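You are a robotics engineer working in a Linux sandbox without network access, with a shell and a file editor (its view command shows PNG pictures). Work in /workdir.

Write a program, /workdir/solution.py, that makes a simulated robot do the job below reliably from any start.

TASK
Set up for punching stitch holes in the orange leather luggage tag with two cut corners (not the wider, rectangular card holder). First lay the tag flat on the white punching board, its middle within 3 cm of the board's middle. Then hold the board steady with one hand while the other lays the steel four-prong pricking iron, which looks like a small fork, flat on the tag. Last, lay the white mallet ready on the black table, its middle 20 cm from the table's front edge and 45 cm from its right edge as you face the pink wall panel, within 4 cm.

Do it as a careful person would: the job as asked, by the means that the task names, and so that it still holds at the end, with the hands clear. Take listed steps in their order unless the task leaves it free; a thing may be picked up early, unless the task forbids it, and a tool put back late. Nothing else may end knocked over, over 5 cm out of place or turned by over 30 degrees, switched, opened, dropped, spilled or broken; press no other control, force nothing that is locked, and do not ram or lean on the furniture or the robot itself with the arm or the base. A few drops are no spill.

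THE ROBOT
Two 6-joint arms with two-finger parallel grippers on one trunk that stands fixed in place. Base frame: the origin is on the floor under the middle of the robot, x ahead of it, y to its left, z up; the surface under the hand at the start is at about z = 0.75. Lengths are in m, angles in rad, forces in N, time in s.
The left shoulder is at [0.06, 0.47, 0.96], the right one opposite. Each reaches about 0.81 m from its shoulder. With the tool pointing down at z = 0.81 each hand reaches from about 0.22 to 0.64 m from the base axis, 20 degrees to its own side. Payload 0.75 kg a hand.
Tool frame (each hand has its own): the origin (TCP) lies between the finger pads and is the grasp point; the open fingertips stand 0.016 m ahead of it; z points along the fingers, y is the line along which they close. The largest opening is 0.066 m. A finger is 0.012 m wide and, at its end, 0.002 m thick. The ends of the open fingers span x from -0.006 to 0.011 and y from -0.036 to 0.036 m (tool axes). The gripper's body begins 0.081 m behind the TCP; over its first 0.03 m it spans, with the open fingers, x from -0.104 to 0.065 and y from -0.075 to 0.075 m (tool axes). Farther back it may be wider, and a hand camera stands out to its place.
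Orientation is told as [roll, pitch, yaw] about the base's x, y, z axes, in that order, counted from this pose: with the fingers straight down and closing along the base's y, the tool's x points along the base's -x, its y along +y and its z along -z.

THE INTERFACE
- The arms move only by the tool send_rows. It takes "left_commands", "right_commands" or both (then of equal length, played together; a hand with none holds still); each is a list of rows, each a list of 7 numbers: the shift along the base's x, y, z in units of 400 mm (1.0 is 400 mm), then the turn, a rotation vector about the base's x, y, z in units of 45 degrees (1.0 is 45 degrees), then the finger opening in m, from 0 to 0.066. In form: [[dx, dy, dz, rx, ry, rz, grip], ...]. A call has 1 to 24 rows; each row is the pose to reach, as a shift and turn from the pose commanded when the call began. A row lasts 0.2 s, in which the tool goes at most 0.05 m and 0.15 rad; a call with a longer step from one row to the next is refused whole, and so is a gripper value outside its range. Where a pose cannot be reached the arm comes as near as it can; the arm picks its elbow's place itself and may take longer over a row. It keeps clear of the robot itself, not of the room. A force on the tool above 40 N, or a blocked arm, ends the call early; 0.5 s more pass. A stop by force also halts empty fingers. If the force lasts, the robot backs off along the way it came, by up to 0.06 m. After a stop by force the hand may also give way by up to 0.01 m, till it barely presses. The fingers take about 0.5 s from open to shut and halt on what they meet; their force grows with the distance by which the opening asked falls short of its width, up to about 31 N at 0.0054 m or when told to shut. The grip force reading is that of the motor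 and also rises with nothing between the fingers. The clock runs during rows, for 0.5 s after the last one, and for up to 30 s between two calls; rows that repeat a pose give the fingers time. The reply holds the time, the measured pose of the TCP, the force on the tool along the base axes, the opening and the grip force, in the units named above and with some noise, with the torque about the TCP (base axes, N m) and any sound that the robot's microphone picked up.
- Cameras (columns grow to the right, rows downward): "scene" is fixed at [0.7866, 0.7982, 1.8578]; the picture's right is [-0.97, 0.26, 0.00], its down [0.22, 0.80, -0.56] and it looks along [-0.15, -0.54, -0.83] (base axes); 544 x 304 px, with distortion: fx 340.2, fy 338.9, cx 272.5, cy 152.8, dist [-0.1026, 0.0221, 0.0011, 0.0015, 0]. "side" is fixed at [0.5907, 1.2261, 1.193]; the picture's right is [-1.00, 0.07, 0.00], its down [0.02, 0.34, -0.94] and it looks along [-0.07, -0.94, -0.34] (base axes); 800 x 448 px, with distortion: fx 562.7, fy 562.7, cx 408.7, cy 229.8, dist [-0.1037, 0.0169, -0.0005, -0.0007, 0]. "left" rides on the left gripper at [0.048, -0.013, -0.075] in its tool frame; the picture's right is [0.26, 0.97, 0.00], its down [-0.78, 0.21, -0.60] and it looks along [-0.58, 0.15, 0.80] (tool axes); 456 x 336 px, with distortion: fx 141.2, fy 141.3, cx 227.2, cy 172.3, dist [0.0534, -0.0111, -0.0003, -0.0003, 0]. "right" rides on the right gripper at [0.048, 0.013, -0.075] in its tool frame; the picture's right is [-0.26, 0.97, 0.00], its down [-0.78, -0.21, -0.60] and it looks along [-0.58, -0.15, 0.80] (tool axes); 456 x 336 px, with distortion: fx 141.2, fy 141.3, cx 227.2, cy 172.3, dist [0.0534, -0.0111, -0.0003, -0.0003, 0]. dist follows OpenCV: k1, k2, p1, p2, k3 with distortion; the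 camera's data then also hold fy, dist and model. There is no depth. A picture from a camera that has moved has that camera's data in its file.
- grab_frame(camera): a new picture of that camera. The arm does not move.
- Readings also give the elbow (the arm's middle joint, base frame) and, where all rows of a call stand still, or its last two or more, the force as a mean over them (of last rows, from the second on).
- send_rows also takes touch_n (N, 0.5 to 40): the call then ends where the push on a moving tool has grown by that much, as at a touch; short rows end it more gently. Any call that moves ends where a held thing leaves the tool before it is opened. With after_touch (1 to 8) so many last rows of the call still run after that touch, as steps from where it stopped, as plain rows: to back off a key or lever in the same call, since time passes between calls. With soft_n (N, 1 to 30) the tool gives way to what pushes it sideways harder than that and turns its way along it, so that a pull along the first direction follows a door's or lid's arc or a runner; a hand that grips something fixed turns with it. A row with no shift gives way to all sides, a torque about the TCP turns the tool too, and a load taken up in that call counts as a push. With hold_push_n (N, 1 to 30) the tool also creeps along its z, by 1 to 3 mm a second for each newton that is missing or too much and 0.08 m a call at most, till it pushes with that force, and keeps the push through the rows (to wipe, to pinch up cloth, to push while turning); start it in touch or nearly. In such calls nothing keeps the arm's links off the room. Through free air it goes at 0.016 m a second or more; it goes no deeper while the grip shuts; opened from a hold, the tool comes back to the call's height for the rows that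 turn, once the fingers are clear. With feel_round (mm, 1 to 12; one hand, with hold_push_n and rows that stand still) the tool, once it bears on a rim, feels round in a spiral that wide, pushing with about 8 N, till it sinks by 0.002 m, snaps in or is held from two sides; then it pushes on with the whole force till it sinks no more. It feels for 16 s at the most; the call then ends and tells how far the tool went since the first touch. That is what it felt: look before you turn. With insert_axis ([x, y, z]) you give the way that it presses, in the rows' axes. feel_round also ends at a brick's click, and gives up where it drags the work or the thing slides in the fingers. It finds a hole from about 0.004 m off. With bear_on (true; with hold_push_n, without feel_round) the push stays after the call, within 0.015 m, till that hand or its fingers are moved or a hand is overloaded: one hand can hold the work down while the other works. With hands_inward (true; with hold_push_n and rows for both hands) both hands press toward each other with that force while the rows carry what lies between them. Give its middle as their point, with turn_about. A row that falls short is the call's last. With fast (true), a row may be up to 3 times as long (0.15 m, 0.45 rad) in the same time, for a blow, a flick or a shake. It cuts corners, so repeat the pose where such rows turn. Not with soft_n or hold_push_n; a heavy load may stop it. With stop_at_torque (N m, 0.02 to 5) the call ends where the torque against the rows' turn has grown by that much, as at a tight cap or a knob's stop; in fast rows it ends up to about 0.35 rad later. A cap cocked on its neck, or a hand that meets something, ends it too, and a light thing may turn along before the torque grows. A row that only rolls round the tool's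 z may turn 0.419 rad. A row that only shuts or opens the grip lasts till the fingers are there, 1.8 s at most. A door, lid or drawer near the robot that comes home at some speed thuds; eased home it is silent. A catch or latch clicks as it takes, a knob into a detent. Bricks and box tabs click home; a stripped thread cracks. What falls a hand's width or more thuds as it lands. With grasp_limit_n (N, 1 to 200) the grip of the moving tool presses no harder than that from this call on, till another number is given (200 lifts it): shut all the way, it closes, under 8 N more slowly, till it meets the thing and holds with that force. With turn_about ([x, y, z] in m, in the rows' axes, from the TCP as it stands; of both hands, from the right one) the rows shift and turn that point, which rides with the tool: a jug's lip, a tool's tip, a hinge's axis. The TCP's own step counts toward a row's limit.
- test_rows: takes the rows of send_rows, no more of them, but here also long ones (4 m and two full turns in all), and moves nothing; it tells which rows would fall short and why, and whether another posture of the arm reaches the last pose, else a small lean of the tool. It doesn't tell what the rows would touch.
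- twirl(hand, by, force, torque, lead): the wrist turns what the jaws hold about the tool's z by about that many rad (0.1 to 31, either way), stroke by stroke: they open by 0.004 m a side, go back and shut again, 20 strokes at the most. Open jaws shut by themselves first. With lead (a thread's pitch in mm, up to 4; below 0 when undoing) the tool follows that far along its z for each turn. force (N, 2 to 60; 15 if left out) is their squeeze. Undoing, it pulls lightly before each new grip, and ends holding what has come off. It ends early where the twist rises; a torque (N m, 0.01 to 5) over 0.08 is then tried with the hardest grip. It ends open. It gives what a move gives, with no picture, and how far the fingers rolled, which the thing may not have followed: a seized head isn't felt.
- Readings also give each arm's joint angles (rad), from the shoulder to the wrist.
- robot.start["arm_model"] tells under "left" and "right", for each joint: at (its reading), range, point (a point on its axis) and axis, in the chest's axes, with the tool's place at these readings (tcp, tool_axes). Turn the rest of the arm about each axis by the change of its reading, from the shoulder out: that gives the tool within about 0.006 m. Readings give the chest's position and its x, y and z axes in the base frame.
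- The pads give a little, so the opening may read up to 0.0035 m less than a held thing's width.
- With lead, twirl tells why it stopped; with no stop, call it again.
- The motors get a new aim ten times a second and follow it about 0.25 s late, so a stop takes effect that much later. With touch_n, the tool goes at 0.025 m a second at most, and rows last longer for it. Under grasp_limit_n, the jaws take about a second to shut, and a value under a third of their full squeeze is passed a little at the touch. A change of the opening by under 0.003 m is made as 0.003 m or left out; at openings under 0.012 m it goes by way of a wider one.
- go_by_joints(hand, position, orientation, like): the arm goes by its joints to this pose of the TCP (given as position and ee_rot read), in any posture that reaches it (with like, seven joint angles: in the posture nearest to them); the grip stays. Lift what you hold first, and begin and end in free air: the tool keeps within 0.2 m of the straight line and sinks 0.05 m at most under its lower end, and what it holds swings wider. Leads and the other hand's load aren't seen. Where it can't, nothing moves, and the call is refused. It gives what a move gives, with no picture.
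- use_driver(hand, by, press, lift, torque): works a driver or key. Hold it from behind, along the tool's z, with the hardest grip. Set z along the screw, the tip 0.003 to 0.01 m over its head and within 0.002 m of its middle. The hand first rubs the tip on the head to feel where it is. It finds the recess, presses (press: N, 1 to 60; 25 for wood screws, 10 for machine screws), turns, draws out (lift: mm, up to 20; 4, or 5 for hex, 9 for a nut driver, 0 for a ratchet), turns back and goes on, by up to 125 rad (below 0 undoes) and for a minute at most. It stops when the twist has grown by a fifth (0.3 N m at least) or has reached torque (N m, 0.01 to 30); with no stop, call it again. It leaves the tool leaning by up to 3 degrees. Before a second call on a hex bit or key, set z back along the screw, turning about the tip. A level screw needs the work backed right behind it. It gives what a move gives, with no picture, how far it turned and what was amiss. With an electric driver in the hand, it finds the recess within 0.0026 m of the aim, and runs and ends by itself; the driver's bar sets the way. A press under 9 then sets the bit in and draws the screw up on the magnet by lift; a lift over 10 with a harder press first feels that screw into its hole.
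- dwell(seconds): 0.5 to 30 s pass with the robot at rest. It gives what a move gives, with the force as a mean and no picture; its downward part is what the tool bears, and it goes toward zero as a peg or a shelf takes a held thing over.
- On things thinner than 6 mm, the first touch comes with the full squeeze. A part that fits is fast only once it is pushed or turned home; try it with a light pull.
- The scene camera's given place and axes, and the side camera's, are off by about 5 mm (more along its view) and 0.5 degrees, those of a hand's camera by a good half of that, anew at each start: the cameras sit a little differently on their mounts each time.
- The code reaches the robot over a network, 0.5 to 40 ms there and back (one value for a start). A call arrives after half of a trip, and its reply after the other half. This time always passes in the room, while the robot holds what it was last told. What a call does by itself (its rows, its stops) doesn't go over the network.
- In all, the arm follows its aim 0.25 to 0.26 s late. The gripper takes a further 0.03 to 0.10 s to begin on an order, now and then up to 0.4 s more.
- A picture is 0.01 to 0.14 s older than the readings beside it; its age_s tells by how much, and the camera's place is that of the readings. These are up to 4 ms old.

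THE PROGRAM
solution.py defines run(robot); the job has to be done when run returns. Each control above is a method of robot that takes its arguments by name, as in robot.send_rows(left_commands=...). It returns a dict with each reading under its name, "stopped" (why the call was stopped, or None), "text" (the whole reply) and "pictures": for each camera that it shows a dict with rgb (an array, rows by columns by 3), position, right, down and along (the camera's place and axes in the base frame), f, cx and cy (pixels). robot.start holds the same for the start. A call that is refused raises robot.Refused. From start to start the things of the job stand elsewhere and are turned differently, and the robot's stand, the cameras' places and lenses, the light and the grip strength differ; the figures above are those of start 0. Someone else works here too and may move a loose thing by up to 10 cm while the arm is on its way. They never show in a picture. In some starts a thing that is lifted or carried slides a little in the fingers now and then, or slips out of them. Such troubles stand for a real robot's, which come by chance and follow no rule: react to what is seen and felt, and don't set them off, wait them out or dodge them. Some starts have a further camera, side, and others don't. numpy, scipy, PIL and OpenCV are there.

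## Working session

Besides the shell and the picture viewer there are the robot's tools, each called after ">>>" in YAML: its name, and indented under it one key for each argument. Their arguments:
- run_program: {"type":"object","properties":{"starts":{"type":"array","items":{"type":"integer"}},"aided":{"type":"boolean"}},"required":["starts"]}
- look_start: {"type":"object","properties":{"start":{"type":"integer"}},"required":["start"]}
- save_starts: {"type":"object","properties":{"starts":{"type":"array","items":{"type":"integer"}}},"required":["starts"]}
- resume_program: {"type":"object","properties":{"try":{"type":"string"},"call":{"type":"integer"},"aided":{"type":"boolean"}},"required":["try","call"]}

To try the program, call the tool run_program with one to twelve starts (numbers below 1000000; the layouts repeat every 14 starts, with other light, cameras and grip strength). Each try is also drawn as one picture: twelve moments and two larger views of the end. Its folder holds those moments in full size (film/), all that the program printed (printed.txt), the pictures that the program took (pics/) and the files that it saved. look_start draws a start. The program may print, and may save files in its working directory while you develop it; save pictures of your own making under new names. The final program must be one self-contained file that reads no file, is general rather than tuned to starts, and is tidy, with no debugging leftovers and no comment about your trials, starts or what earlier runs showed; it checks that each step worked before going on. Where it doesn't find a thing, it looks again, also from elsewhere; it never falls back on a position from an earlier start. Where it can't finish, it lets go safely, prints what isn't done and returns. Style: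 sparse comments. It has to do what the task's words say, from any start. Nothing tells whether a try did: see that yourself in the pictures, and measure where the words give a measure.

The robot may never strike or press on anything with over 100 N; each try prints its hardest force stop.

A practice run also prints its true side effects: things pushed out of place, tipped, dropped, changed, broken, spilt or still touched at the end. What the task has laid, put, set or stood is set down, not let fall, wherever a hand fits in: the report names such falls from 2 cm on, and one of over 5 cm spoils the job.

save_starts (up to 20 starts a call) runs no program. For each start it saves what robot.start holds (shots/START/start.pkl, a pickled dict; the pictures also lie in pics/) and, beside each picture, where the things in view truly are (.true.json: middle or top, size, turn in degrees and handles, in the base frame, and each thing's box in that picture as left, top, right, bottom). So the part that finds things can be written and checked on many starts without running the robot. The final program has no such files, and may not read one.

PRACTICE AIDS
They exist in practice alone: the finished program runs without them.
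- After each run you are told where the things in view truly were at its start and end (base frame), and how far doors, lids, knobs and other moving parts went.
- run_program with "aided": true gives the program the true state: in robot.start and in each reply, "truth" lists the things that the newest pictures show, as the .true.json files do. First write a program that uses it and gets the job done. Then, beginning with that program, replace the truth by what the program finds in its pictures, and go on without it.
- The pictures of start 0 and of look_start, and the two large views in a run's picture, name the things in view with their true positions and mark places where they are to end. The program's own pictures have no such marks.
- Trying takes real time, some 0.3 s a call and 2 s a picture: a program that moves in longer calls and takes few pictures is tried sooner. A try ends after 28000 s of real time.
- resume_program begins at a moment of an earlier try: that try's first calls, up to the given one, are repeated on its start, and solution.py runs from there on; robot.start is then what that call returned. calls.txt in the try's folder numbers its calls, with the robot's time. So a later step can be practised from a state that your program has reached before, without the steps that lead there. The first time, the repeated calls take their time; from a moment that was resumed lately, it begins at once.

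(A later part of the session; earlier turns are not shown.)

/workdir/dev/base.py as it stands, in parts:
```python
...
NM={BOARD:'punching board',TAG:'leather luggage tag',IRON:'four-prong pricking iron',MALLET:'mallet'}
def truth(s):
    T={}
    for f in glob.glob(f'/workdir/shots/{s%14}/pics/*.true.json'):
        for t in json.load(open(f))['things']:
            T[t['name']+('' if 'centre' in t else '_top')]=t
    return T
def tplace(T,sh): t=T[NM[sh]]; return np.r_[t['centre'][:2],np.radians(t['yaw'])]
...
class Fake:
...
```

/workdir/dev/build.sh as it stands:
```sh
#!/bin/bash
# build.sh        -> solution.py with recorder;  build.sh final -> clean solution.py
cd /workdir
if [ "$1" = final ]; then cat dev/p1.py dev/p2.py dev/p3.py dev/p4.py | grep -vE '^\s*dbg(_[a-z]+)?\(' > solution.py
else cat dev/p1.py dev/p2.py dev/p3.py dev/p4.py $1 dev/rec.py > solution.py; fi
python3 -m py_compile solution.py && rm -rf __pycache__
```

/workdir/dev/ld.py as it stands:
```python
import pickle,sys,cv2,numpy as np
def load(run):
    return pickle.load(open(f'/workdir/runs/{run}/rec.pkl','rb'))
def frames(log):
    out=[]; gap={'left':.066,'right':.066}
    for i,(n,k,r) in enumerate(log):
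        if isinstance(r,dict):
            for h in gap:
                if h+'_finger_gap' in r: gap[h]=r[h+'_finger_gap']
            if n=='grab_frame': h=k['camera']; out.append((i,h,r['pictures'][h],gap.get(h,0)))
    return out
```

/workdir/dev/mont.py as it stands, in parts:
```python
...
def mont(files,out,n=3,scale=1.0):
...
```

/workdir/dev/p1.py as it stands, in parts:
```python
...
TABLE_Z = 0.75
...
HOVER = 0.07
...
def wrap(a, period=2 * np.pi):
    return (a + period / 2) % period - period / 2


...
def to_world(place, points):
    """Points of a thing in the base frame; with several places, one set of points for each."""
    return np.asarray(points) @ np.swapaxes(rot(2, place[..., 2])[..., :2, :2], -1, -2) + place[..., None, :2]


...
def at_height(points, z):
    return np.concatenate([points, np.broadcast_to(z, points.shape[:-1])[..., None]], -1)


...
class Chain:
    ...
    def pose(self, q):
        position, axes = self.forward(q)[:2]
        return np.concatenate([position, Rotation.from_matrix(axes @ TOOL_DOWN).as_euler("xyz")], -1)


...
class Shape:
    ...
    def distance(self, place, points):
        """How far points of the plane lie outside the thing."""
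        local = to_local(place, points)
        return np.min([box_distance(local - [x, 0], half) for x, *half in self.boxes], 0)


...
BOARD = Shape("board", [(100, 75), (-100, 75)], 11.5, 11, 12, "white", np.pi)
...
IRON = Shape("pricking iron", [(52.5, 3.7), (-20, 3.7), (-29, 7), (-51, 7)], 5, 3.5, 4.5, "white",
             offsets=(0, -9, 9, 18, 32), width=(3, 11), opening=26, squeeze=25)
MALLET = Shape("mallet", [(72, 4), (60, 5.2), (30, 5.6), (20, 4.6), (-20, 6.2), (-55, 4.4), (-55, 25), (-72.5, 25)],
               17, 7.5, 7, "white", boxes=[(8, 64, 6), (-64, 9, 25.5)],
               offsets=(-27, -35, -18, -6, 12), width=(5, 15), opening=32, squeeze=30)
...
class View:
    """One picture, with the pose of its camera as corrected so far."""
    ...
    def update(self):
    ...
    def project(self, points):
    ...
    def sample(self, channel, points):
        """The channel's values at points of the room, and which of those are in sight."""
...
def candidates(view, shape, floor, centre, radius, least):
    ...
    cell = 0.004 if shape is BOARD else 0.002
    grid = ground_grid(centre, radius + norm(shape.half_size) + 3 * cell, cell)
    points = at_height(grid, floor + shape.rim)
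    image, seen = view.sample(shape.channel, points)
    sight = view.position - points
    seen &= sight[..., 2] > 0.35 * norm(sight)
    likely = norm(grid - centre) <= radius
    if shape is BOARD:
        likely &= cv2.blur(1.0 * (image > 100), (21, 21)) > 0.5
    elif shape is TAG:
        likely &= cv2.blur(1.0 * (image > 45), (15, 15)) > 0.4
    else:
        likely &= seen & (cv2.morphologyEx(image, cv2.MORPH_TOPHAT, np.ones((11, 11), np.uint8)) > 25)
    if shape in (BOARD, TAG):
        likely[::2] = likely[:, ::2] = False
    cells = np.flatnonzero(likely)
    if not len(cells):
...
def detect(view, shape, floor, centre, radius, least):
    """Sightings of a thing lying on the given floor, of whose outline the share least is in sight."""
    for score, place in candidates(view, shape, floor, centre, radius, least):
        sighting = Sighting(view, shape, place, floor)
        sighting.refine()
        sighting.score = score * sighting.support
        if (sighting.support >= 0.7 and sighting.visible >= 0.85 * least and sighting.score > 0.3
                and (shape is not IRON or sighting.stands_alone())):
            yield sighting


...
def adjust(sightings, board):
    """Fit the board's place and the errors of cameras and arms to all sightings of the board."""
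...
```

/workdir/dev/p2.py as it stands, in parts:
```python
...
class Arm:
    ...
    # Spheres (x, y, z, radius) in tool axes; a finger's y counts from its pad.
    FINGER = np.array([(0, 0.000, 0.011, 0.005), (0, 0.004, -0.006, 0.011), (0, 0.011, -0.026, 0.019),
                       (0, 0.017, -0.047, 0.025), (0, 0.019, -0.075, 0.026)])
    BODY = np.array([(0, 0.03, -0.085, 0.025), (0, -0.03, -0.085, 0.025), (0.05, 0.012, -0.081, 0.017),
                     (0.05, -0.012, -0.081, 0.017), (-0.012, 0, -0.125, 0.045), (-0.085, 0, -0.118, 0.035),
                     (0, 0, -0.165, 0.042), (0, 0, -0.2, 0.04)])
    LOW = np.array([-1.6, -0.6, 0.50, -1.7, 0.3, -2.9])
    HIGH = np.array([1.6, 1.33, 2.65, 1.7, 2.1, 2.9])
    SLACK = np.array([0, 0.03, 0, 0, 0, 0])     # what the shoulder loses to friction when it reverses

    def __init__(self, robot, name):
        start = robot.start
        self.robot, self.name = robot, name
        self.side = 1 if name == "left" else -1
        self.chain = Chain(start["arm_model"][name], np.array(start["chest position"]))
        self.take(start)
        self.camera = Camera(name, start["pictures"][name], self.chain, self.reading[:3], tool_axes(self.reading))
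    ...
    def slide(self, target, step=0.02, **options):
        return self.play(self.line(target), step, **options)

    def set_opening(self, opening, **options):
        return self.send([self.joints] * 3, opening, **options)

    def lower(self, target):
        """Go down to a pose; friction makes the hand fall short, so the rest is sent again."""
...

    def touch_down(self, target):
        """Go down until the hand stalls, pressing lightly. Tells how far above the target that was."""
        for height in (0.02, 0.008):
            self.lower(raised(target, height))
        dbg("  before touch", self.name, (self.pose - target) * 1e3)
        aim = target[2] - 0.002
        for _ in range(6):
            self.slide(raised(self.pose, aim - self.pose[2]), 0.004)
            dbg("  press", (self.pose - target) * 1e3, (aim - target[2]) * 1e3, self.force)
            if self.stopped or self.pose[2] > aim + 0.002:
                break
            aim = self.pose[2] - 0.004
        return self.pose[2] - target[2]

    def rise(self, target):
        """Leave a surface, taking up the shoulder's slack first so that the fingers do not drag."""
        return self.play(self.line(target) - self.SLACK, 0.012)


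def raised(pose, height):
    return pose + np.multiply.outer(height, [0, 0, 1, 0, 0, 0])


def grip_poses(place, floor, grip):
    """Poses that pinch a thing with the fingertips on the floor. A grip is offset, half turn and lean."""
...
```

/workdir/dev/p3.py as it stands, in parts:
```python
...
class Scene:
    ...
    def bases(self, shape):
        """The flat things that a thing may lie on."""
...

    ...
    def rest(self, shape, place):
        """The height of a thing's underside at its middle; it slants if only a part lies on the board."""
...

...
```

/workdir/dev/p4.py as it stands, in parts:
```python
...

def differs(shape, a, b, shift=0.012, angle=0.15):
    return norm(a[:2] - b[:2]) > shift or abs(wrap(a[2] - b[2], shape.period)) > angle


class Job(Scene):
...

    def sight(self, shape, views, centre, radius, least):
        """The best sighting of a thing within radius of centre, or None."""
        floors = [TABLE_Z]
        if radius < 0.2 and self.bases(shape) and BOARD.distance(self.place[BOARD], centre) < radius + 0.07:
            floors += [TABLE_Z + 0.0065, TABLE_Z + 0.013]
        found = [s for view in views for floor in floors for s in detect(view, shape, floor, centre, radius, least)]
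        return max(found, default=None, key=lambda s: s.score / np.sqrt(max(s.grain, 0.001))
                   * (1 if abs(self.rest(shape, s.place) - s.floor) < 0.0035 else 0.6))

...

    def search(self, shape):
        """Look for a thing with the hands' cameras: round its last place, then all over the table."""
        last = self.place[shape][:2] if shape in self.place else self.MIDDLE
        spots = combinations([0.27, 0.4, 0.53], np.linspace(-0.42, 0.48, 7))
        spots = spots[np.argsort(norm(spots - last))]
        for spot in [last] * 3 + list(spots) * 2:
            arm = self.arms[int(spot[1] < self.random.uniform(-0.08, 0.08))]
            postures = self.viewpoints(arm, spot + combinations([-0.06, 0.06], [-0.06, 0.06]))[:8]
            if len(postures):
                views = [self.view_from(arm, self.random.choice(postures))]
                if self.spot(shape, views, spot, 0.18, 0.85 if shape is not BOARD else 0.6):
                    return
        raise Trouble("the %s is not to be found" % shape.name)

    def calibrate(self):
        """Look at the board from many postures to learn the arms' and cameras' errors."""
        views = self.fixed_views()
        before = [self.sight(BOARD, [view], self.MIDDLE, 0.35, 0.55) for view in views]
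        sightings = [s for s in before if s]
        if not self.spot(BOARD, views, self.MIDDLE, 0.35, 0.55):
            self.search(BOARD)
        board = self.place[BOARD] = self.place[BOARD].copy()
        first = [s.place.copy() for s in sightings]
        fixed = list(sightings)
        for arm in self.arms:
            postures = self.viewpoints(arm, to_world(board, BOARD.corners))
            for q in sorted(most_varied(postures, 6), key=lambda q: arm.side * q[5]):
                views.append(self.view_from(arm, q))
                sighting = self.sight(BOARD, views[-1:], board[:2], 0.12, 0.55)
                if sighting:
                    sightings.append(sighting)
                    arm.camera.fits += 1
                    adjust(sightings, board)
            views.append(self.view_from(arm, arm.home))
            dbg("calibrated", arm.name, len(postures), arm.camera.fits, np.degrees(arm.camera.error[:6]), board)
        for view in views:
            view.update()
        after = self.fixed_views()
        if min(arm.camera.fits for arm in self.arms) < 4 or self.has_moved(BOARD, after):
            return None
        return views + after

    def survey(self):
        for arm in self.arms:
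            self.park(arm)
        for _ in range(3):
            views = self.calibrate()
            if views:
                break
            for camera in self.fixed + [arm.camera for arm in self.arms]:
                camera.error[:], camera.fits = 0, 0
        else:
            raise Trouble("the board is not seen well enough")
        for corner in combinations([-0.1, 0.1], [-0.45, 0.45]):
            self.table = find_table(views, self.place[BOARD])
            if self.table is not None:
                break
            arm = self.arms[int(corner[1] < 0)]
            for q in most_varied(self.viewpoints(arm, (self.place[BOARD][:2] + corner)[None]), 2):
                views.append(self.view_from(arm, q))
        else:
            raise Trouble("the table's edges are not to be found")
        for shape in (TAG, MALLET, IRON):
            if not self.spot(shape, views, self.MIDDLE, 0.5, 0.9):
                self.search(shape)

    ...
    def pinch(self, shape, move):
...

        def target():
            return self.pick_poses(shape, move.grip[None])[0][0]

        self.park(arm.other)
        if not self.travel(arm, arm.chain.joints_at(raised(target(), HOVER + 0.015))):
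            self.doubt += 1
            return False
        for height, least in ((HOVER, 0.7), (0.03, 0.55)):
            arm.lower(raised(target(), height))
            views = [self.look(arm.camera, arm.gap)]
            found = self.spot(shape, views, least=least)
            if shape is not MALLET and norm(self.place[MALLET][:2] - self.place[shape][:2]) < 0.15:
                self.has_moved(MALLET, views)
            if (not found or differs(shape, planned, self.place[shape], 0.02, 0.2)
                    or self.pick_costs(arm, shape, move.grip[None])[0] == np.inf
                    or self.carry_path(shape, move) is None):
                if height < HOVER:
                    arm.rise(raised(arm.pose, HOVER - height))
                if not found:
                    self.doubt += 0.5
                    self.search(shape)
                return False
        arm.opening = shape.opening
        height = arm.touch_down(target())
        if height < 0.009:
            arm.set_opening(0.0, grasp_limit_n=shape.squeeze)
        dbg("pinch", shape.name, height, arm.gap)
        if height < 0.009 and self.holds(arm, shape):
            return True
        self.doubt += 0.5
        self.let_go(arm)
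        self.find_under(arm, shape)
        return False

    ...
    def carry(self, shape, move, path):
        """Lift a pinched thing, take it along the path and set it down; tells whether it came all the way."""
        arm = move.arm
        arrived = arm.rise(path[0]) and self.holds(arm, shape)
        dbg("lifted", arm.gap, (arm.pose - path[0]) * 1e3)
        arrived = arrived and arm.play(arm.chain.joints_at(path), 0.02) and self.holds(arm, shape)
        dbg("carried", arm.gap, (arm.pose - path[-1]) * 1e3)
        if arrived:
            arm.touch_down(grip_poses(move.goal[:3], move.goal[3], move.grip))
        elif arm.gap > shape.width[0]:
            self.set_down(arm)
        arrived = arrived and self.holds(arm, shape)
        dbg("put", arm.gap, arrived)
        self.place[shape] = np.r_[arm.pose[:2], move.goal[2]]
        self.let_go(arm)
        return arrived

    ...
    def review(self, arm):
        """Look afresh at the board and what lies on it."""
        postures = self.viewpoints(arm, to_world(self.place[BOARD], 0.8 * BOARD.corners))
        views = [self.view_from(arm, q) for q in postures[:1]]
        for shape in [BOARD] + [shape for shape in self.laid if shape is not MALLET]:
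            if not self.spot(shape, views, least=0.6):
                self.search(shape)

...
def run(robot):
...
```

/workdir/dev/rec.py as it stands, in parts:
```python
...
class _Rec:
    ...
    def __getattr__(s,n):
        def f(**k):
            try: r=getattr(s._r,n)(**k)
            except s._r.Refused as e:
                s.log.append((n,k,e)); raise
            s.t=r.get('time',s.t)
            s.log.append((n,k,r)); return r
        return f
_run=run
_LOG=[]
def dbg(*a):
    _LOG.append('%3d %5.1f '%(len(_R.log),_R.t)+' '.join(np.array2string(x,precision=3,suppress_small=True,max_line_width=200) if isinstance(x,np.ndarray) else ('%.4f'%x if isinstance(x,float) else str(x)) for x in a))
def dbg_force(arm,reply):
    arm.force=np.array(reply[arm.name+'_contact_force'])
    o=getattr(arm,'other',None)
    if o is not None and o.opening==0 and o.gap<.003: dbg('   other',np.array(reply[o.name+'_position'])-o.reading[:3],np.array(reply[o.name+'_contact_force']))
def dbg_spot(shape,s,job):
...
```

View /workdir/runs/005_start1/film.png

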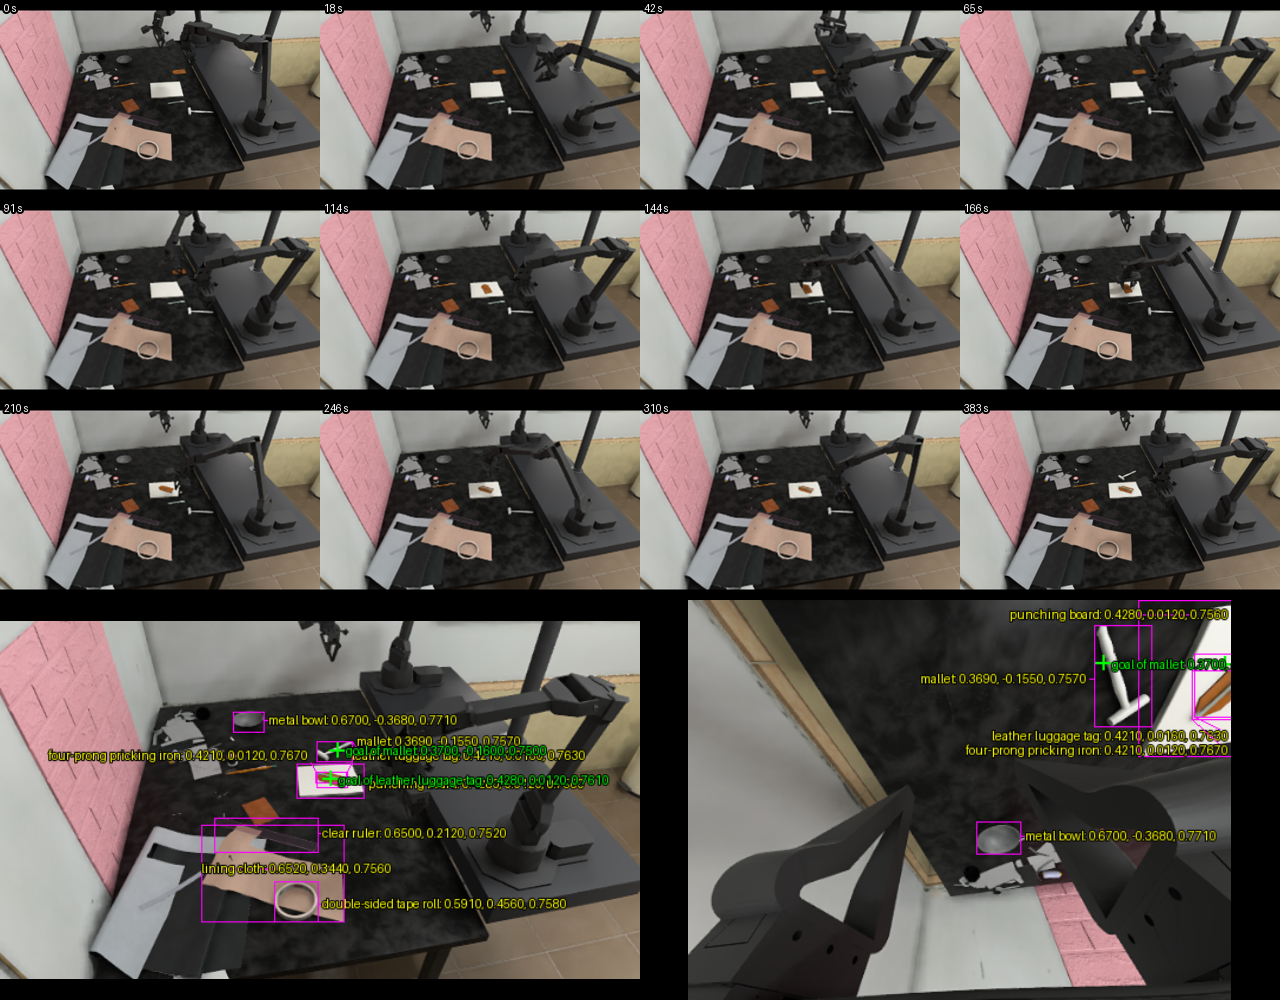

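```bash
cd /workdir/dev && python3 - <<'E'
import re
def sub(f,a,b):
    s=open(f).read(); assert s.count(a)==1,(f,a,s.count(a)); open(f,'w').write(s.replace(a,b))
sub('p1.py','cv2.blur(1.0 * (image > 100), (21, 21)) > 0.5','cv2.blur(1.0 * (image > 100), (31, 31)) > 0.3')
sub('p1.py','sighting.visible >= 0.85 * least','sighting.visible >= least')
sub('p2.py','0, 0.03, 0, 0, 0, 0','0, 0.04, 0, 0, 0, 0')
s=open('p2.py').read()
a=s.index('    def touch_down'); b=s.index('    def rise')
s=s[:a]+'''    def touch_down(self, target):
        """Go down until the hand stalls, then ease the push. Tells how far above the target it stands."""
        for height in (0.02, 0.008):
            self.lower(raised(target, height))
        dbg("  before touch", self.name, np.r_[(self.pose - target)[:3], wrap(self.pose - target)[3:]] * 1e3)
        start, way, lost = self.pose[2], self.pose[2] - target[2] + 0.002, 0.0
        for _ in range(7):
            before = self.pose[2]
            self.slide(raised(self.pose, -way), 0.004)
            short = way - (before - self.pose[2])
            lost += short
            dbg("  press", (self.pose - target)[:3] * 1e3, short * 1e3, self.force)
            if self.stopped or (way < 0.0035 and short > 0.7 * way):
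                break
            way = 0.003
        if not self.stopped:
            self.slide(raised(self.pose, np.clip(lost - 0.001, 0.001, 0.008)), 0.004)
        dbg("  eased", (self.pose - target)[:3] * 1e3, self.force)
        return self.pose[2] - target[2]

'''.replace('start, way, lost = self.pose[2], self.pose[2]','way, lost = self.pose[2]')+s[b:]
open('p2.py','w').write(s)
s=open('p4.py').read()
a=s.index('    def sight('); b=s.index('    def search(')
s=s[:a]+'''    def sight(self, shape, views, centre=None, radius=0.13):
        """The best sighting of a thing within radius of centre. A partial one counts only at its known place."""
        known = self.place.get(shape)
        centre = known[:2] if centre is None else centre

        def sightings(centre, radius, least):
            floors = [TABLE_Z]
            if radius < 0.2 and self.bases(shape) and BOARD.distance(self.place[BOARD], centre) < radius + 0.07:
                floors += [TABLE_Z + 0.0065, TABLE_Z + 0.013]
            return [s for view in views for floor in floors for s in detect(view, shape, floor, centre, radius, least)]

        def quality(s):
            fits = abs(self.rest(shape, s.place) - s.floor) < 0.0035
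            return s.score / np.sqrt(max(s.grain, 0.001)) * (1 if fits else 0.6)

        found = sightings(centre, radius, 0.6 if shape is BOARD else 0.85)
        if not found and known is not None:
            found = [s for s in sightings(known[:2], 0.015, 0.45) if not differs(shape, s.place, known, 0.015, 0.2)]
        return max(found, default=None, key=quality)

    def note(self, sighting):
        shape = sighting.shape
        self.place[shape], self.floor[shape] = sighting.place.copy(), self.rest(shape, sighting.place)

    def spot(self, shape, views, centre=None, radius=0.13):
        """Note where a thing lies if the views show it."""
        sighting = self.sight(shape, views, centre, radius)
        if sighting:
            self.note(sighting)
        dbg_spot(shape, sighting, self)
        return sighting is not None

    def has_moved(self, shape, views):
        """Whether the views show a thing well away from where it was."""
        sighting = self.sight(shape, views)
        dbg("has_moved", shape.name, sighting and (sighting.place - self.place[shape]))
        moved = sighting is not None and differs(shape, sighting.place, self.place[shape], 0.015, 0.15)
        if moved:
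            self.note(sighting)
        return moved

'''+s[b:]
for a,b in [('self.spot(shape, views, spot, 0.18, 0.85 if shape is not BOARD else 0.6)','self.spot(shape, views, spot, 0.18)'),
('''        before = [self.sight(BOARD, [view], self.MIDDLE, 0.35, 0.55) for view in views]
        sightings = [s for s in before if s]
        if not self.spot(BOARD, views, self.MIDDLE, 0.35, 0.55):
            self.search(BOARD)
        board = self.place[BOARD] = self.place[BOARD].copy()
        first = [s.place.copy() for s in sightings]
        fixed = list(sightings)
''','''        if not self.spot(BOARD, views, self.MIDDLE, 0.35):
            self.search(BOARD)
        board = self.place[BOARD]
        sightings = list(filter(None, [self.sight(BOARD, [view]) for view in views]))
'''),
('self.sight(BOARD, views[-1:], board[:2], 0.12, 0.55)','self.sight(BOARD, views[-1:])'),
('self.spot(shape, views, self.MIDDLE, 0.5, 0.9)','self.spot(shape, views, self.MIDDLE, 0.5)'),
('for height, least in ((HOVER, 0.7), (0.03, 0.55)):','for height in (HOVER, 0.03):'),
('self.spot(shape, views, least=least)','self.spot(shape, views)'),
('self.spot(shape, views, least=0.6)','self.spot(shape, views)'),
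('def differs(shape, a, b, shift=0.012, angle=0.15):','def differs(shape, a, b, shift, angle):'),
('''        self.place[shape] = np.r_[arm.pose[:2], move.goal[2]]
''','''        yaw = arm.pose[5] - move.grip[1]
        self.place[shape] = np.r_[arm.pose[:2] - grip_poses(np.r_[0, 0, yaw], 0, move.grip)[:2], yaw]
'''),
('''            arm.set_opening(0.0, grasp_limit_n=shape.squeeze)
''','''            arm.set_opening(0.0, grasp_limit_n=shape.squeeze)
            if arm.gap > shape.width[1]:
                dbg("again", arm.gap)
                arm.set_opening(0.0, grasp_limit_n=shape.squeeze + 8)
'''),
]:
    assert s.count(a)==1,a; s=s.replace(a,b)
open('p4.py','w').write(s)
s=open('rec.py').read()
s=s.replace("            s.log.append((n,k,r)); return r","""            s.log.append((n,k,r))
            if n=='grab_frame' and r.get('truth'): dbg_truth(r['truth'])
            return r""").replace("def dbg_force","""_TR={}
def dbg_truth(T):
    for t in (T['things'] if isinstance(T,dict) else T):
        if 'centre' in t and t['name'] in('leather luggage tag','punching board','four-prong pricking iron','mallet'):
            v=np.r_[t['centre'],t['yaw'],t.get('tilt',0)]; o=_TR.get(t['name'])
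            if o is None or (abs(v-o)>[.0015,.0015,.0015,1.5,1.5]).any(): dbg('TRUE',t['name'][:10],v); _TR[t['name']]=v
def dbg_force""")
open('rec.py','w').write(s)
E
./build.sh; grep '   other' ../runs/005_start1/dbg.txt | head -12
```

```text
148 228.3    other [0. 0. 0.] [-10.4  -6.4  10.5]
149 230.8    other [0.001 0.    0.   ] [-12.7  -8.   11.9]
150 231.6    other [ 0.001  0.001 -0.   ] [-10.3  -7.1  12.2]
151 232.3    other [ 0.001  0.001 -0.   ] [-7.  -5.4 10.9]
152 234.0    other [ 0.001  0.001 -0.   ] [-6.8 -4.9 10.3]
153 235.3    other [ 0.001  0.001 -0.   ] [-11.4  -8.4  11.5]
154 237.2    other [ 0.001  0.001 -0.   ] [-9.2 -6.6 10.2]
155 238.9    other [ 0.001  0.001 -0.   ] [-7.8 -6.3 11.1]
```

>>> run_program:
  starts: [0,2,4,7]
  aided: true

```text
start 0: the program ran to its end; ended at 345 s after 232 calls; force stops 1, the hardest at 41 N; side effects: none; picture: runs/006_start0/film.png
truly, at the start (base frame, m): leather luggage tag middle [0.329, -0.167, 0.751], turned 0.0 degrees; punching board top [0.416, 0.014, 0.761], turned 96.0 degrees; punching board middle [0.416, 0.014, 0.756], turned -174.0 degrees; four-prong pricking iron middle [0.373, 0.188, 0.752], turned -24.0 degrees; mallet middle [0.59, 0.178, 0.757], turned 31.0 degrees; black work table top [0.71, 0.008, 0.75], turned -90.0 degrees; pencil middle [0.774, -0.088, 0.754], turned -176.0 degrees
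truly, at the end (base frame, m): leather luggage tag middle [0.419, 0.02, 0.763], turned 7.0 degrees; punching board top [0.42, 0.016, 0.761], turned 97.0 degrees; punching board middle [0.42, 0.016, 0.756], turned -173.0 degrees; four-prong pricking iron middle [0.402, 0.015, 0.767], turned -175.0 degrees; mallet middle [0.468, -0.154, 0.757], turned -120.0 degrees; black work table top [0.71, 0.008, 0.75], turned -90.0 degrees; double-sided tape roll middle [0.691, 0.456, 0.758], turned -90.0 degrees
The tag, the pricking iron and the mallet are laid out.

start 2: the program ran to its end; ended at 82 s after 47 calls; force stops 0; side effects: none; picture: runs/006_start2/film.png
truly, at the start (base frame, m): leather luggage tag middle [0.386, -0.234, 0.751], turned 0.0 degrees; punching board top [0.453, -0.025, 0.761], turned 92.0 degrees; punching board middle [0.453, -0.025, 0.756], turned -178.0 degrees; four-prong pricking iron middle [0.367, 0.098, 0.752], turned -19.0 degrees; mallet middle [0.372, 0.253, 0.757], turned 170.0 degrees; black work table top [0.66, -0.042, 0.75], turned -90.0 degrees; leather card holder middle [0.706, 0.067, 0.751], turned -69.0 degrees; clear ruler middle [0.7, 0.162, 0.752], turned 151.0 degrees; pencil middle [0.724, -0.138, 0.754], turned -176.0 degrees
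truly, at the end (base frame, m): leather luggage tag middle [0.387, -0.136, 0.751], turned 1.0 degrees; punching board top [0.453, -0.025, 0.761], turned 92.0 degrees; punching board middle [0.453, -0.025, 0.756], turned -178.0 degrees; four-prong pricking iron middle [0.367, 0.098, 0.752], turned -19.0 degrees; mallet middle [0.372, 0.253, 0.757], turned 170.0 degrees; black work table top [0.66, -0.042, 0.75], turned -90.0 degrees; double-sided tape roll middle [0.641, 0.406, 0.758], turned -90.0 degrees; lining cloth middle [0.702, 0.294, 0.756], its own corners [[0.54, 0.476, 0.75], [0.511, 0.32, 0.75], [0.772, 0.112, 0.751], [0.868, 0.315, 0.756]], 100% lying open; metal bowl middle [0.72, -0.418, 0.771], turned -90.0 degrees
Stopped: the tag lies where the fingers cannot take it
Not done: the tag does not lie in the middle of the board; the pricking iron has not been laid on the tag with the board held steady; the mallet has not been laid at its place on the table.

start 4: the program ran to its end; ended at 122 s after 77 calls; force stops 0; side effects: none; picture: runs/006_start4/film.png
truly, at the start (base frame, m): leather luggage tag middle [0.403, -0.131, 0.751], turned 0.0 degrees; punching board top [0.37, 0.01, 0.761], turned -90.0 degrees; punching board middle [0.37, 0.01, 0.756], turned 0.0 degrees; four-prong pricking iron middle [0.223, 0.184, 0.752], turned 5.0 degrees; mallet middle [0.295, 0.304, 0.757], turned -173.0 degrees; black work table top [0.61, 0.008, 0.75], turned -90.0 degrees; pencil middle [0.674, -0.088, 0.754], turned -176.0 degrees; clear ruler middle [0.65, 0.212, 0.752], turned 151.0 degrees; leather card holder middle [0.656, 0.118, 0.751], turned -69.0 degrees
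truly, at the end (base frame, m): leather luggage tag middle [0.368, 0.01, 0.763], turned 15.0 degrees; punching board top [0.37, 0.01, 0.761], turned -90.0 degrees; punching board middle [0.37, 0.01, 0.756], turned 0.0 degrees; four-prong pricking iron middle [0.223, 0.184, 0.752], turned 5.0 degrees; mallet middle [0.295, 0.304, 0.757], turned -173.0 degrees; black work table top [0.61, 0.008, 0.75], turned -90.0 degrees; double-sided tape roll middle [0.591, 0.456, 0.758], turned -90.0 degrees; lining cloth middle [0.652, 0.344, 0.756], its own corners [[0.49, 0.526, 0.75], [0.461, 0.37, 0.75], [0.722, 0.162, 0.751], [0.817, 0.365, 0.756]], 100% lying open; metal bowl middle [0.67, -0.368, 0.771], turned -90.0 degrees; clear ruler middle [0.65, 0.212, 0.752], turned 151.0 degrees
Stopped: the pricking iron lies where the fingers cannot take it
Not done: the pricking iron has not been laid on the tag with the board held steady; the mallet has not been laid at its place on the table.

start 7: the program ran to its end; ended at 263 s after 179 calls; force stops 0; side effects: none; picture: runs/006_start7/film.png
truly, at the start (base frame, m): leather luggage tag middle [0.491, -0.264, 0.751], turned 0.0 degrees; punching board top [0.496, 0.026, 0.761], turned 95.0 degrees; punching board middle [0.496, 0.026, 0.756], turned -175.0 degrees; four-prong pricking iron middle [0.297, 0.057, 0.752], turned -76.0 degrees; mallet middle [0.391, 0.258, 0.757], turned 19.0 degrees; black work table top [0.71, 0.008, 0.75], turned -90.0 degrees
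truly, at the end (base frame, m): leather luggage tag middle [0.496, 0.024, 0.763], turned -25.0 degrees; punching board top [0.496, 0.026, 0.761], turned 95.0 degrees; punching board middle [0.496, 0.026, 0.756], turned -175.0 degrees; four-prong pricking iron middle [0.496, 0.022, 0.767], turned -26.0 degrees; mallet middle [0.47, -0.15, 0.757], turned 75.0 degrees; black work table top [0.71, 0.008, 0.75], turned -90.0 degrees; double-sided tape roll middle [0.691, 0.456, 0.758], turned -90.0 degrees
The tag, the pricking iron and the mallet are laid out.
```

```bash
cd /workdir && F='   other|before touch|press|eased|calibrated'; grep -vE "$F" runs/006_start0/dbg.txt | cut -c1-150; echo; grep -vE "$F" runs/006_start2/dbg.txt | cut -c1-150 | tail -12;  echo; grep -vE "$F" runs/006_start4/dbg.txt | cut -c1-150 | tail -12
```

```text
  3   5.5 TRUE leather lu [ 0.329 -0.167  0.751  0.     0.   ]
  3   5.5 TRUE punching b [   0.416    0.014    0.756 -174.       0.   ]
  3   5.5 TRUE four-prong [  0.373   0.188   0.752 -24.      0.   ]
  3   5.5 TRUE mallet [ 0.59   0.178  0.757 31.     2.   ]
  4   5.5 spot board scene [0.411 0.008 0.107] floor 0.7500/0.7500 score 0.83 sup 1.00 vis 1.00 grain 4.7
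 35  54.0 has_moved board [ 0.    -0.     0.003]
 35  54.0 table [0.711 0.011 0.   ] [np.int64(51), np.int64(53), np.int64(44), np.int64(15)]
 35  54.0 spot tag right [ 0.331 -0.165 -0.006] floor 0.7500/0.7500 score 0.75 sup 1.00 vis 1.00 grain 1.5
 35  54.0 spot mallet right [0.59  0.18  0.552] floor 0.7500/0.7500 score 0.68 sup 0.89 vis 1.00 grain 2.2
 35  54.0 spot pricking iron left [0.37  0.189 5.866] floor 0.7500/0.7500 score 0.83 sup 1.00 vis 1.00 grain 1.3
 35  54.0 direct tag 0.6303
 35  54.0 PLAN tag right [-0.002  0.    -0.45 ] [0.416 0.016 0.103 0.761 0.311] True
 38  67.9 spot tag right [ 0.33  -0.167 -0.001] floor 0.7500/0.7500 score 0.79 sup 1.00 vis 0.96 grain 0.9
 40  69.5 TRUE leather lu [ 0.344 -0.237  0.751 -3.     0.   ]
 40  69.5 spot tag NONE
 43  74.3 spot tag right [ 0.343 -0.233  6.23 ] floor 0.7500/0.7500 score 0.72 sup 1.00 vis 1.00 grain 2.0
 43  74.3 direct tag 0.9128
 43  74.3 PLAN tag right [-0.002  3.142 -0.45 ] [0.416 0.016 4.816 0.761 0.664] True
 47  85.2 spot tag right [ 0.345 -0.236  6.232] floor 0.7500/0.7500 score 0.75 sup 1.00 vis 0.89 grain 1.0
 49  86.8 spot tag right [ 0.346 -0.236  6.231] floor 0.7500/0.7500 score 0.72 sup 1.00 vis 1.00 grain 0.8
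 55  94.1 pinch tag 0.0021 0.0495
 56  94.1 TRUE leather lu [ 0.344 -0.239  0.751 -3.     0.   ]
 57  94.1 has_moved board [ 0.    -0.     0.003]
 58  96.4 STOPPED right stopped in row 6 (right hand): the held thing left the tool; the commanded pose is now the measured one
 58  96.4 lifted 0.0295 [    0.603    -0.432    -2.876    -6.63      6.775 -6281.379]
 58  96.4 carried 0.0295 [  -69.822  -252.667    -2.876    -6.63      6.775 -4865.632]
 58  96.4 put 0.0295 False
 62 100.7 spot tag right [ 0.341 -0.239  3.092] floor 0.7565/0.7500 score 0.45 sup 0.74 vis 0.87 grain 1.0
 62 100.7 direct tag 0.9463
 62 100.7 PLAN tag right [-0.002  0.    -0.45 ] [0.416 0.016 1.674 0.761 0.471] True
 65 104.4 spot tag right [ 0.345 -0.239  6.23 ] floor 0.7500/0.7500 score 0.74 sup 1.00 vis 0.98 grain 1.0
 65 104.4 direct tag 1.0209
 65 104.4 PLAN tag right [-0.002  0.    -0.45 ] [0.416 0.016 0.103 0.761 0.408] True
 68 112.7 spot tag right [ 0.346 -0.239  6.229] floor 0.7500/0.7500 score 0.78 sup 1.00 vis 1.00 grain 0.9
 71 115.4 spot tag right [ 0.347 -0.24   6.227] floor 0.7500/0.7500 score 0.75 sup 1.00 vis 1.00 grain 0.8
 75 119.5 STOPPED right stopped in row 1 (right hand): the force on the tool passed its limit at 41 N (the readings are from after the stop); the comm
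 76 121.6 pinch tag 0.0021 0.0495
 77 121.6 TRUE leather lu [ 0.345 -0.241  0.752 -5.     1.   ]
 78 121.6 has_moved board [ 0.    -0.     0.003]
 79 123.5 lifted 0.0495 [   -0.146     3.007     4.692    23.617    -3.123 -6295.728]
 80 127.2 carried 0.0495 [    5.157    -0.559     5.979    14.413   -17.653 -6295.014]
 84 131.2 put 0.0495 True
 88 136.9 TRUE leather lu [0.414 0.018 0.763 6.    0.   ]
 88 136.9 spot tag right [0.414 0.019 0.099] floor 0.7630/0.7615 score 0.77 sup 1.00 vis 0.89 grain 1.0
 90 140.2 spot board right [0.417 0.016 0.099] floor 0.7500/0.7500 score 0.84 sup 1.00 vis 0.66 grain 1.8
 90 140.2 spot tag right [0.414 0.02  0.095] floor 0.7630/0.7615 score 0.72 sup 1.00 vis 1.00 grain 1.2
 90 140.2 direct pricking iron 0.5061
 90 140.2 PLAN pricking iron left [0.  0.  0.3] [0.414 0.02  3.236 0.764 0.   ] True
 94 147.3 spot pricking iron left [0.372 0.19  5.872] floor 0.7500/0.7500 score 0.84 sup 1.00 vis 1.00 grain 1.2
 96 148.9 spot pricking iron left [0.373 0.19  5.871] floor 0.7500/0.7500 score 0.82 sup 0.98 vis 1.00 grain 0.9
102 155.9 pinch pricking iron 0.0003 0.0053
102 155.9 hold 2.7903 [ 0.502 -0.04   0.776  0.5    0.467  5.76 ] 0.0314
104 159.7 TRUE four-prong [  0.372   0.184   0.752 -24.      0.   ]
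106 159.7 has_moved board [-0.     0.001  0.003]
106 159.7 has_moved tag [0.    0.001 0.005]
111 165.8 hold 0.0012 [ 0.503 -0.038  0.777  0.513  0.466 -0.513] [-9.  -5.3  5.4]
112 167.3 bear [ 0.504 -0.037  0.777  0.521  0.467 -0.512] [-19.4 -13.   12.6] None
113 169.2 lifted 0.0053 [    4.069     3.329    -2.785     2.582   -11.68  -6282.32 ]
114 173.2 STOPPED left stopped in row 15 (left hand): the held thing left the tool; the commanded pose is now the measured one
114 173.2 carried 0.0000 [  -15.532    71.081    12.97    -29.145   -32.175 -5216.212]
114 173.2 put 0.0000 False
117 178.0 holder [ 0.504 -0.037  0.777  0.521  0.467 -0.512] [-19.4 -13.   12.6]
121 185.2 TRUE leather lu [0.416 0.019 0.763 7.    0.   ]
121 185.2 TRUE punching b [   0.418    0.016    0.756 -173.       0.   ]
121 185.2 TRUE four-prong [   0.401    0.108    0.76  -115.     168.   ]
121 185.2 spot pricking iron left [0.4   0.111 4.279] floor 0.7565/0.7557 score 0.75 sup 0.98 vis 1.00 grain 1.4
121 185.2 direct pricking iron 0.2872
121 185.2 PLAN pricking iron left [0.  0.  0.3] [0.414 0.02  3.236 0.764 0.   ] True
126 188.8 spot pricking iron left [0.4   0.112 4.296] floor 0.7565/0.7557 score 0.42 sup 0.73 vis 1.00 grain 1.1
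129 191.2 spot pricking iron NONE
133 200.3 spot pricking iron left [0.4   0.109 4.226] floor 0.7565/0.7557 score 0.59 sup 0.86 vis 1.00 grain 1.5
133 200.3 direct pricking iron 0.4137
133 200.3 PLAN pricking iron left [ 0.     3.142 -0.45 ] [0.414 0.02  3.236 0.764 0.   ] True
135 202.0 spot pricking iron left [0.398 0.105 4.268] floor 0.7565/0.7557 score 0.47 sup 0.82 vis 0.88 grain 0.9
138 204.6 spot pricking iron left [0.404 0.118 4.264] floor 0.7500/0.7557 score 0.35 sup 0.76 vis 1.00 grain 0.9
144 211.3 pinch pricking iron 0.0026 0.0053
144 211.3 hold 2.6859 [ 0.502 -0.04   0.776  0.5    0.467  5.76 ] 0.0379
146 215.1 TRUE four-prong [   0.399    0.109    0.76  -116.     169.   ]
148 215.1 has_moved board [0.002 0.004 0.017]
148 215.1 has_moved tag [0.003 0.004 0.013]
153 221.9 hold 0.0010 [ 0.505 -0.038  0.777  0.518  0.469 -0.519] [-1.  -0.5  5.8]
154 223.4 bear [ 0.505 -0.038  0.777  0.528  0.469 -0.515] [-6.  -4.6 12.3] None
155 225.4 lifted 0.0053 [    1.089     0.628    -3.846    -3.827     2.588 -6281.089]
156 228.1 carried 0.0053 [    1.981     2.086     4.657    -5.247    41.912 -6270.469]
162 233.7 put 0.0053 True
165 238.5 holder [ 0.505 -0.038  0.777  0.528  0.469 -0.515] [-6.  -4.6 12.3]
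169 245.6 TRUE leather lu [0.419 0.02  0.763 7.    0.   ]
169 245.6 TRUE punching b [   0.42     0.016    0.756 -173.       0.   ]
169 245.6 TRUE four-prong [   0.402    0.015    0.767 -175.     180.   ]
169 245.6 spot pricking iron left [0.41  0.021 3.23 ] floor 0.7565/0.7643 score 0.73 sup 0.98 vis 0.86 grain 1.0
171 248.7 spot board left [0.421 0.019 0.124] floor 0.7500/0.7500 score 0.86 sup 1.00 vis 0.88 grain 1.7
171 248.7 spot tag left [0.42  0.022 0.118] floor 0.7630/0.7615 score 0.68 sup 0.98 vis 1.00 grain 1.5
171 248.7 spot pricking iron left [0.405 0.018 3.232] floor 0.7630/0.7643 score 0.72 sup 0.96 vis 1.00 grain 1.3
171 248.7 direct mallet 7.8298
171 248.7 relay 2.2048
171 248.7 PLAN mallet left [-0.018  0.    -0.6  ] [ 0.336 -0.165  4.887  0.75   0.097] False
174 256.5 spot mallet left [0.609 0.194 3.688] floor 0.7500/0.7500 score 0.41 sup 0.72 vis 1.00 grain 1.1
174 256.5 direct mallet inf
174 256.5 relay 2.5323
174 256.5 PLAN mallet left [-0.018  3.142 -0.6  ] [ 0.311 -0.115  1.745  0.75   0.101] False
178 262.5 spot mallet NONE
180 265.3 spot mallet left [0.59  0.182 0.555] floor 0.7500/0.7500 score 0.82 sup 0.96 vis 1.00 grain 1.1
180 265.3 direct mallet 7.8750
180 265.3 relay 2.5876
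180 265.3 PLAN mallet left [-0.018  0.    -0.6  ] [ 0.336 -0.165  4.887  0.75   0.097] False
183 273.1 spot mallet left [0.591 0.184 0.546] floor 0.7500/0.7500 score 0.79 sup 0.96 vis 0.87 grain 0.9
185 274.8 spot mallet left [0.591 0.184 0.547] floor 0.7500/0.7500 score 0.71 sup 0.89 vis 1.00 grain 0.8
191 281.9 pinch mallet 0.0022 0.0097
192 283.8 lifted 0.0097 [-0.813  1.443 -8.398  5.283  7.102 -1.871]
194 289.9 carried 0.0097 [  5.015  -3.364  23.349 -76.115   2.198  44.547]
200 296.7 put 0.0097 True
204 301.2 TRUE mallet [  0.332  -0.168   0.757 -80.      2.   ]
204 301.2 spot mallet left [ 0.335 -0.167  4.878] floor 0.7500/0.7500 score 0.80 sup 0.96 vis 0.83 grain 1.0
204 301.2 direct mallet 0.1932
204 301.2 PLAN mallet right [-0.027  3.142 -0.15 ] [ 0.471 -0.149  4.189  0.75   0.02 ] True
208 311.1 spot mallet right [ 0.333 -0.167  4.88 ] floor 0.7500/0.7500 score 0.83 sup 0.98 vis 0.83 grain 1.1
210 312.8 spot mallet right [ 0.333 -0.165  4.882] floor 0.7500/0.7500 score 0.67 sup 0.84 vis 0.80 grain 0.9
216 319.4 pinch mallet 0.0011 0.0095
217 320.9 lifted 0.0095 [   -1.712    -0.671    -2.165     2.026     0.702 -6279.715]
218 323.4 carried 0.0095 [    3.308     5.287    13.459   -30.105    -9.363 -6277.176]
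224 329.0 put 0.0095 True
228 334.6 TRUE mallet [   0.468   -0.154    0.757 -120.       2.   ]
228 334.6 spot mallet right [ 0.469 -0.151  4.184] floor 0.7500/0.7500 score 0.84 sup 0.98 vis 0.80 grain 1.1
231 341.5 spot board left [0.422 0.02  0.126] floor 0.7500/0.7500 score 0.82 sup 1.00 vis 0.95 grain 1.7
231 341.5 spot tag left [0.421 0.023 0.121] floor 0.7630/0.7615 score 0.64 sup 0.98 vis 1.00 grain 1.5
231 341.5 spot pricking iron left [0.406 0.018 3.236] floor 0.7630/0.7643 score 0.51 sup 0.84 vis 1.00 grain 1.3

 35  50.7 spot tag right [ 0.389 -0.239 -0.009] floor 0.7500/0.7500 score 0.81 sup 1.00 vis 0.87 grain 1.8
 35  50.7 spot mallet left [0.376 0.251 2.96 ] floor 0.7500/0.7500 score 0.82 sup 1.00 vis 1.00 grain 2.2
 35  50.7 spot pricking iron left [0.37  0.096 5.939] floor 0.7500/0.7500 score 0.85 sup 1.00 vis 1.00 grain 1.2
 35  50.7 direct tag 1.0790
 35  50.7 PLAN tag right [-0.002  0.     0.45 ] [ 0.457 -0.028  5.005  0.761  1.195] True
 38  63.4 spot tag right [ 0.388 -0.237 -0.005] floor 0.7500/0.7500 score 0.83 sup 1.00 vis 1.00 grain 1.2
 40  65.1 TRUE leather lu [ 0.386 -0.179  0.751  0.     0.   ]
 40  65.1 spot tag NONE
 43  69.7 TRUE leather lu [ 0.387 -0.136  0.751  1.     0.   ]
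 43  69.7 spot tag NONE
 46  76.4 spot tag right [ 0.391 -0.142  0.004] floor 0.7500/0.7500 score 0.79 sup 1.00 vis 1.00 grain 2.1
 46  76.4 direct tag inf

 58  93.5 carried 0.0493 [  3.234   0.613   9.618  25.561 -19.225  -7.641]
 64  98.8 put 0.0493 True
 68 103.6 TRUE leather lu [ 0.368  0.01   0.763 15.     0.   ]
 68 103.6 spot tag right [0.365 0.012 0.265] floor 0.7630/0.7615 score 0.80 sup 1.00 vis 1.00 grain 1.1
 70 107.6 spot board right [0.369 0.011 0.002] floor 0.7500/0.7500 score 0.87 sup 1.00 vis 0.83 grain 1.8
 70 107.6 spot tag right [0.366 0.011 0.265] floor 0.7630/0.7615 score 0.80 sup 1.00 vis 1.00 grain 1.6
 70 107.6 direct pricking iron 2.1573
 70 107.6 PLAN pricking iron left [0.  0.  0.3] [0.366 0.011 3.407 0.764 0.   ] True
 74 114.4 spot pricking iron NONE
 74 114.4 has_moved mallet [-0.001  0.002  0.058]
 76 118.1 spot pricking iron left [0.281 0.303 0.132] floor 0.7500/0.7500 score 0.64 sup 0.84 vis 1.00 grain 1.4
 76 118.1 direct pricking iron inf
```

```bash
cd /workdir/dev && cat >> base.py <<'E'
exec(open('/workdir/dev/p4.py').read())
def dbg_spot(*a): pass
class Run:
    """offline: recalibrate from the logged frames; views by call number (as in dbg.txt)"""
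    def __init__(s,run):
        s.st,s.log=load(run); s.job=J=Job(Fake(s.st)); s.cams={c.name:c for c in J.fixed+[a.camera for a in J.arms]}
        s.fr={i+1:(h,p,g) for i,h,p,g in frames(s.log)}; s.T={}; cur=dict(truth(int(run.split('start')[1])))
        for i,(n,k,r) in enumerate(s.log):
            if isinstance(r,dict) and r.get('truth'):
                T=r['truth']; cur=dict(cur); cur.update({t['name']:t for t in (T['things'] if isinstance(T,dict) else T) if 'centre' in t})
            s.T[i+1]=cur
        sg=[]; board=None; n=0
        for i in s.fr:
            v=s.view(i)
            if v.camera.chain:
                n+=1
                if n>14: break
                if n in(7,14): continue
            if board is None: J.spot(BOARD,[v],J.MIDDLE,.35); board=J.place.get(BOARD)
            if board is None: continue
            x=J.sight(BOARD,[v])
            if x:
                sg.append(x)
                if v.camera.chain: v.camera.fits+=1; adjust(sg,board)
    def view(s,i):
        h,p,g=s.fr[i]; v=View(s.cams[h],p,g); v.rgb=p['rgb']; return v
    def true(s,i,sh): return tplace(s.T[i],sh),s.T[i][NM[sh]]['foot_top_z'][0]
    def pic(s,i,shapes=(),z=2,crop=None):
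        v=s.view(i); im=cv2.resize(np.ascontiguousarray(v.rgb[...,::-1]),None,fx=z,fy=z,interpolation=cv2.INTER_CUBIC)
        for sh in shapes:
            P,f=s.true(i,sh); px,_=v.project(at_height(to_world(P,sh.points),f+sh.rim)); seen=v.sample('white',at_height(to_world(P,sh.points),f+sh.rim))[1]
            for p,o in zip((px+.5)*z-.5,seen): cv2.circle(im,tuple(int(round(x)) for x in p),1,(0,255,0) if o else (0,0,255),-1)
        cv2.putText(im,str(i),(3,18),0,.6,(0,255,0),1); return im
E
cat > /tmp/a.py <<'E'
import sys; sys.path.insert(0,'/workdir/dev')
from base import *
a=Run('006_start4'); b=Run('006_start0')
mont.mont([a.pic(74,[IRON]),a.pic(76,[IRON]),b.pic(126,[IRON]),b.pic(129,[IRON]),b.pic(174,[MALLET]),b.pic(178,[MALLET])],'/tmp/m.png',3,.62)
E
python3 /tmp/a.py; grep -E 'press|eased|before' ../runs/006_start0/dbg.txt | cut -c1-130 | sed -n 1,24p
```

```text
 51  88.4   before touch right [-0.111 -0.242  7.828 -0.038  3.669 -4.492]
 52  89.9   press [-0.607 -1.155  2.226] 4.2256 [-5.3 -3.3 16.5]
 53  90.6   press [-0.507 -1.154  2.126] 2.9001 [-2.9 -3.8 22.3]
 54  91.5   eased [-0.507 -1.154  2.126] [-1.9 -1.3 14.1]
 73 116.9   before touch right [-0.841 -1.329  7.64  -0.423  1.228 -0.315]
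 74 118.5   press [ 1.101 -0.706  2.039] 4.0388 [-14.8 -10.1  25.7]
 75 119.5   press [ 1.281 -0.801  2.111] 3.0721 [-2.5 -2.   3.2]
 75 119.5   eased [ 1.281 -0.801  2.111] [-2.5 -2.   3.2]
 81 127.9   before touch right [ 0.995  0.702  8.498  2.259  2.237 -0.672]
 82 129.4   press [0.143 1.63  1.987] 3.9867 [ -7.2 -11.7   7.4]
 83 130.2   press [0.594 2.356 1.903] 2.9164 [ -5.6 -10.1   8.3]
 84 131.2   eased [0.601 2.455 1.9  ] [ -8.4 -17.    4.7]
 98 151.0   before touch left [-0.463  0.202  8.625 -0.575  2.26  -1.026]
 99 152.5   press [-0.884  1.195  0.347] 2.3466 [-7.8  5.  12.8]
100 153.2   press [-0.886  1.096  0.344] 2.9974 [-8.2  7.3 17.5]
101 154.2   eased [-0.888  1.097  0.343] [-7.9  5.9 12.7]
108 162.6   before touch right [ 0.035  0.458  7.417  4.909 -2.387  2.131]
109 164.1   press [1.222 1.169 1.289] 3.2887 [-16.3 -10.7   7.7]
110 164.9   press [1.705 1.662 1.181] 2.8924 [-13.6  -9.5   9.1]
111 165.8   eased [1.605 1.66  1.181] [-9.  -5.3  5.4]
140 206.5   before touch left [-1.591  0.866  7.337  9.659 -2.52  -1.83 ]
141 208.0   press [-0.596  0.838  2.547] 4.5473 [-3.8  1.3 11.3]
142 208.7   press [-0.398  0.731  2.551] 3.0034 [-7.6  4.7 14.3]
143 209.6   eased [-0.499  0.827  2.551] [-3.9  4.5  8.8]
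```

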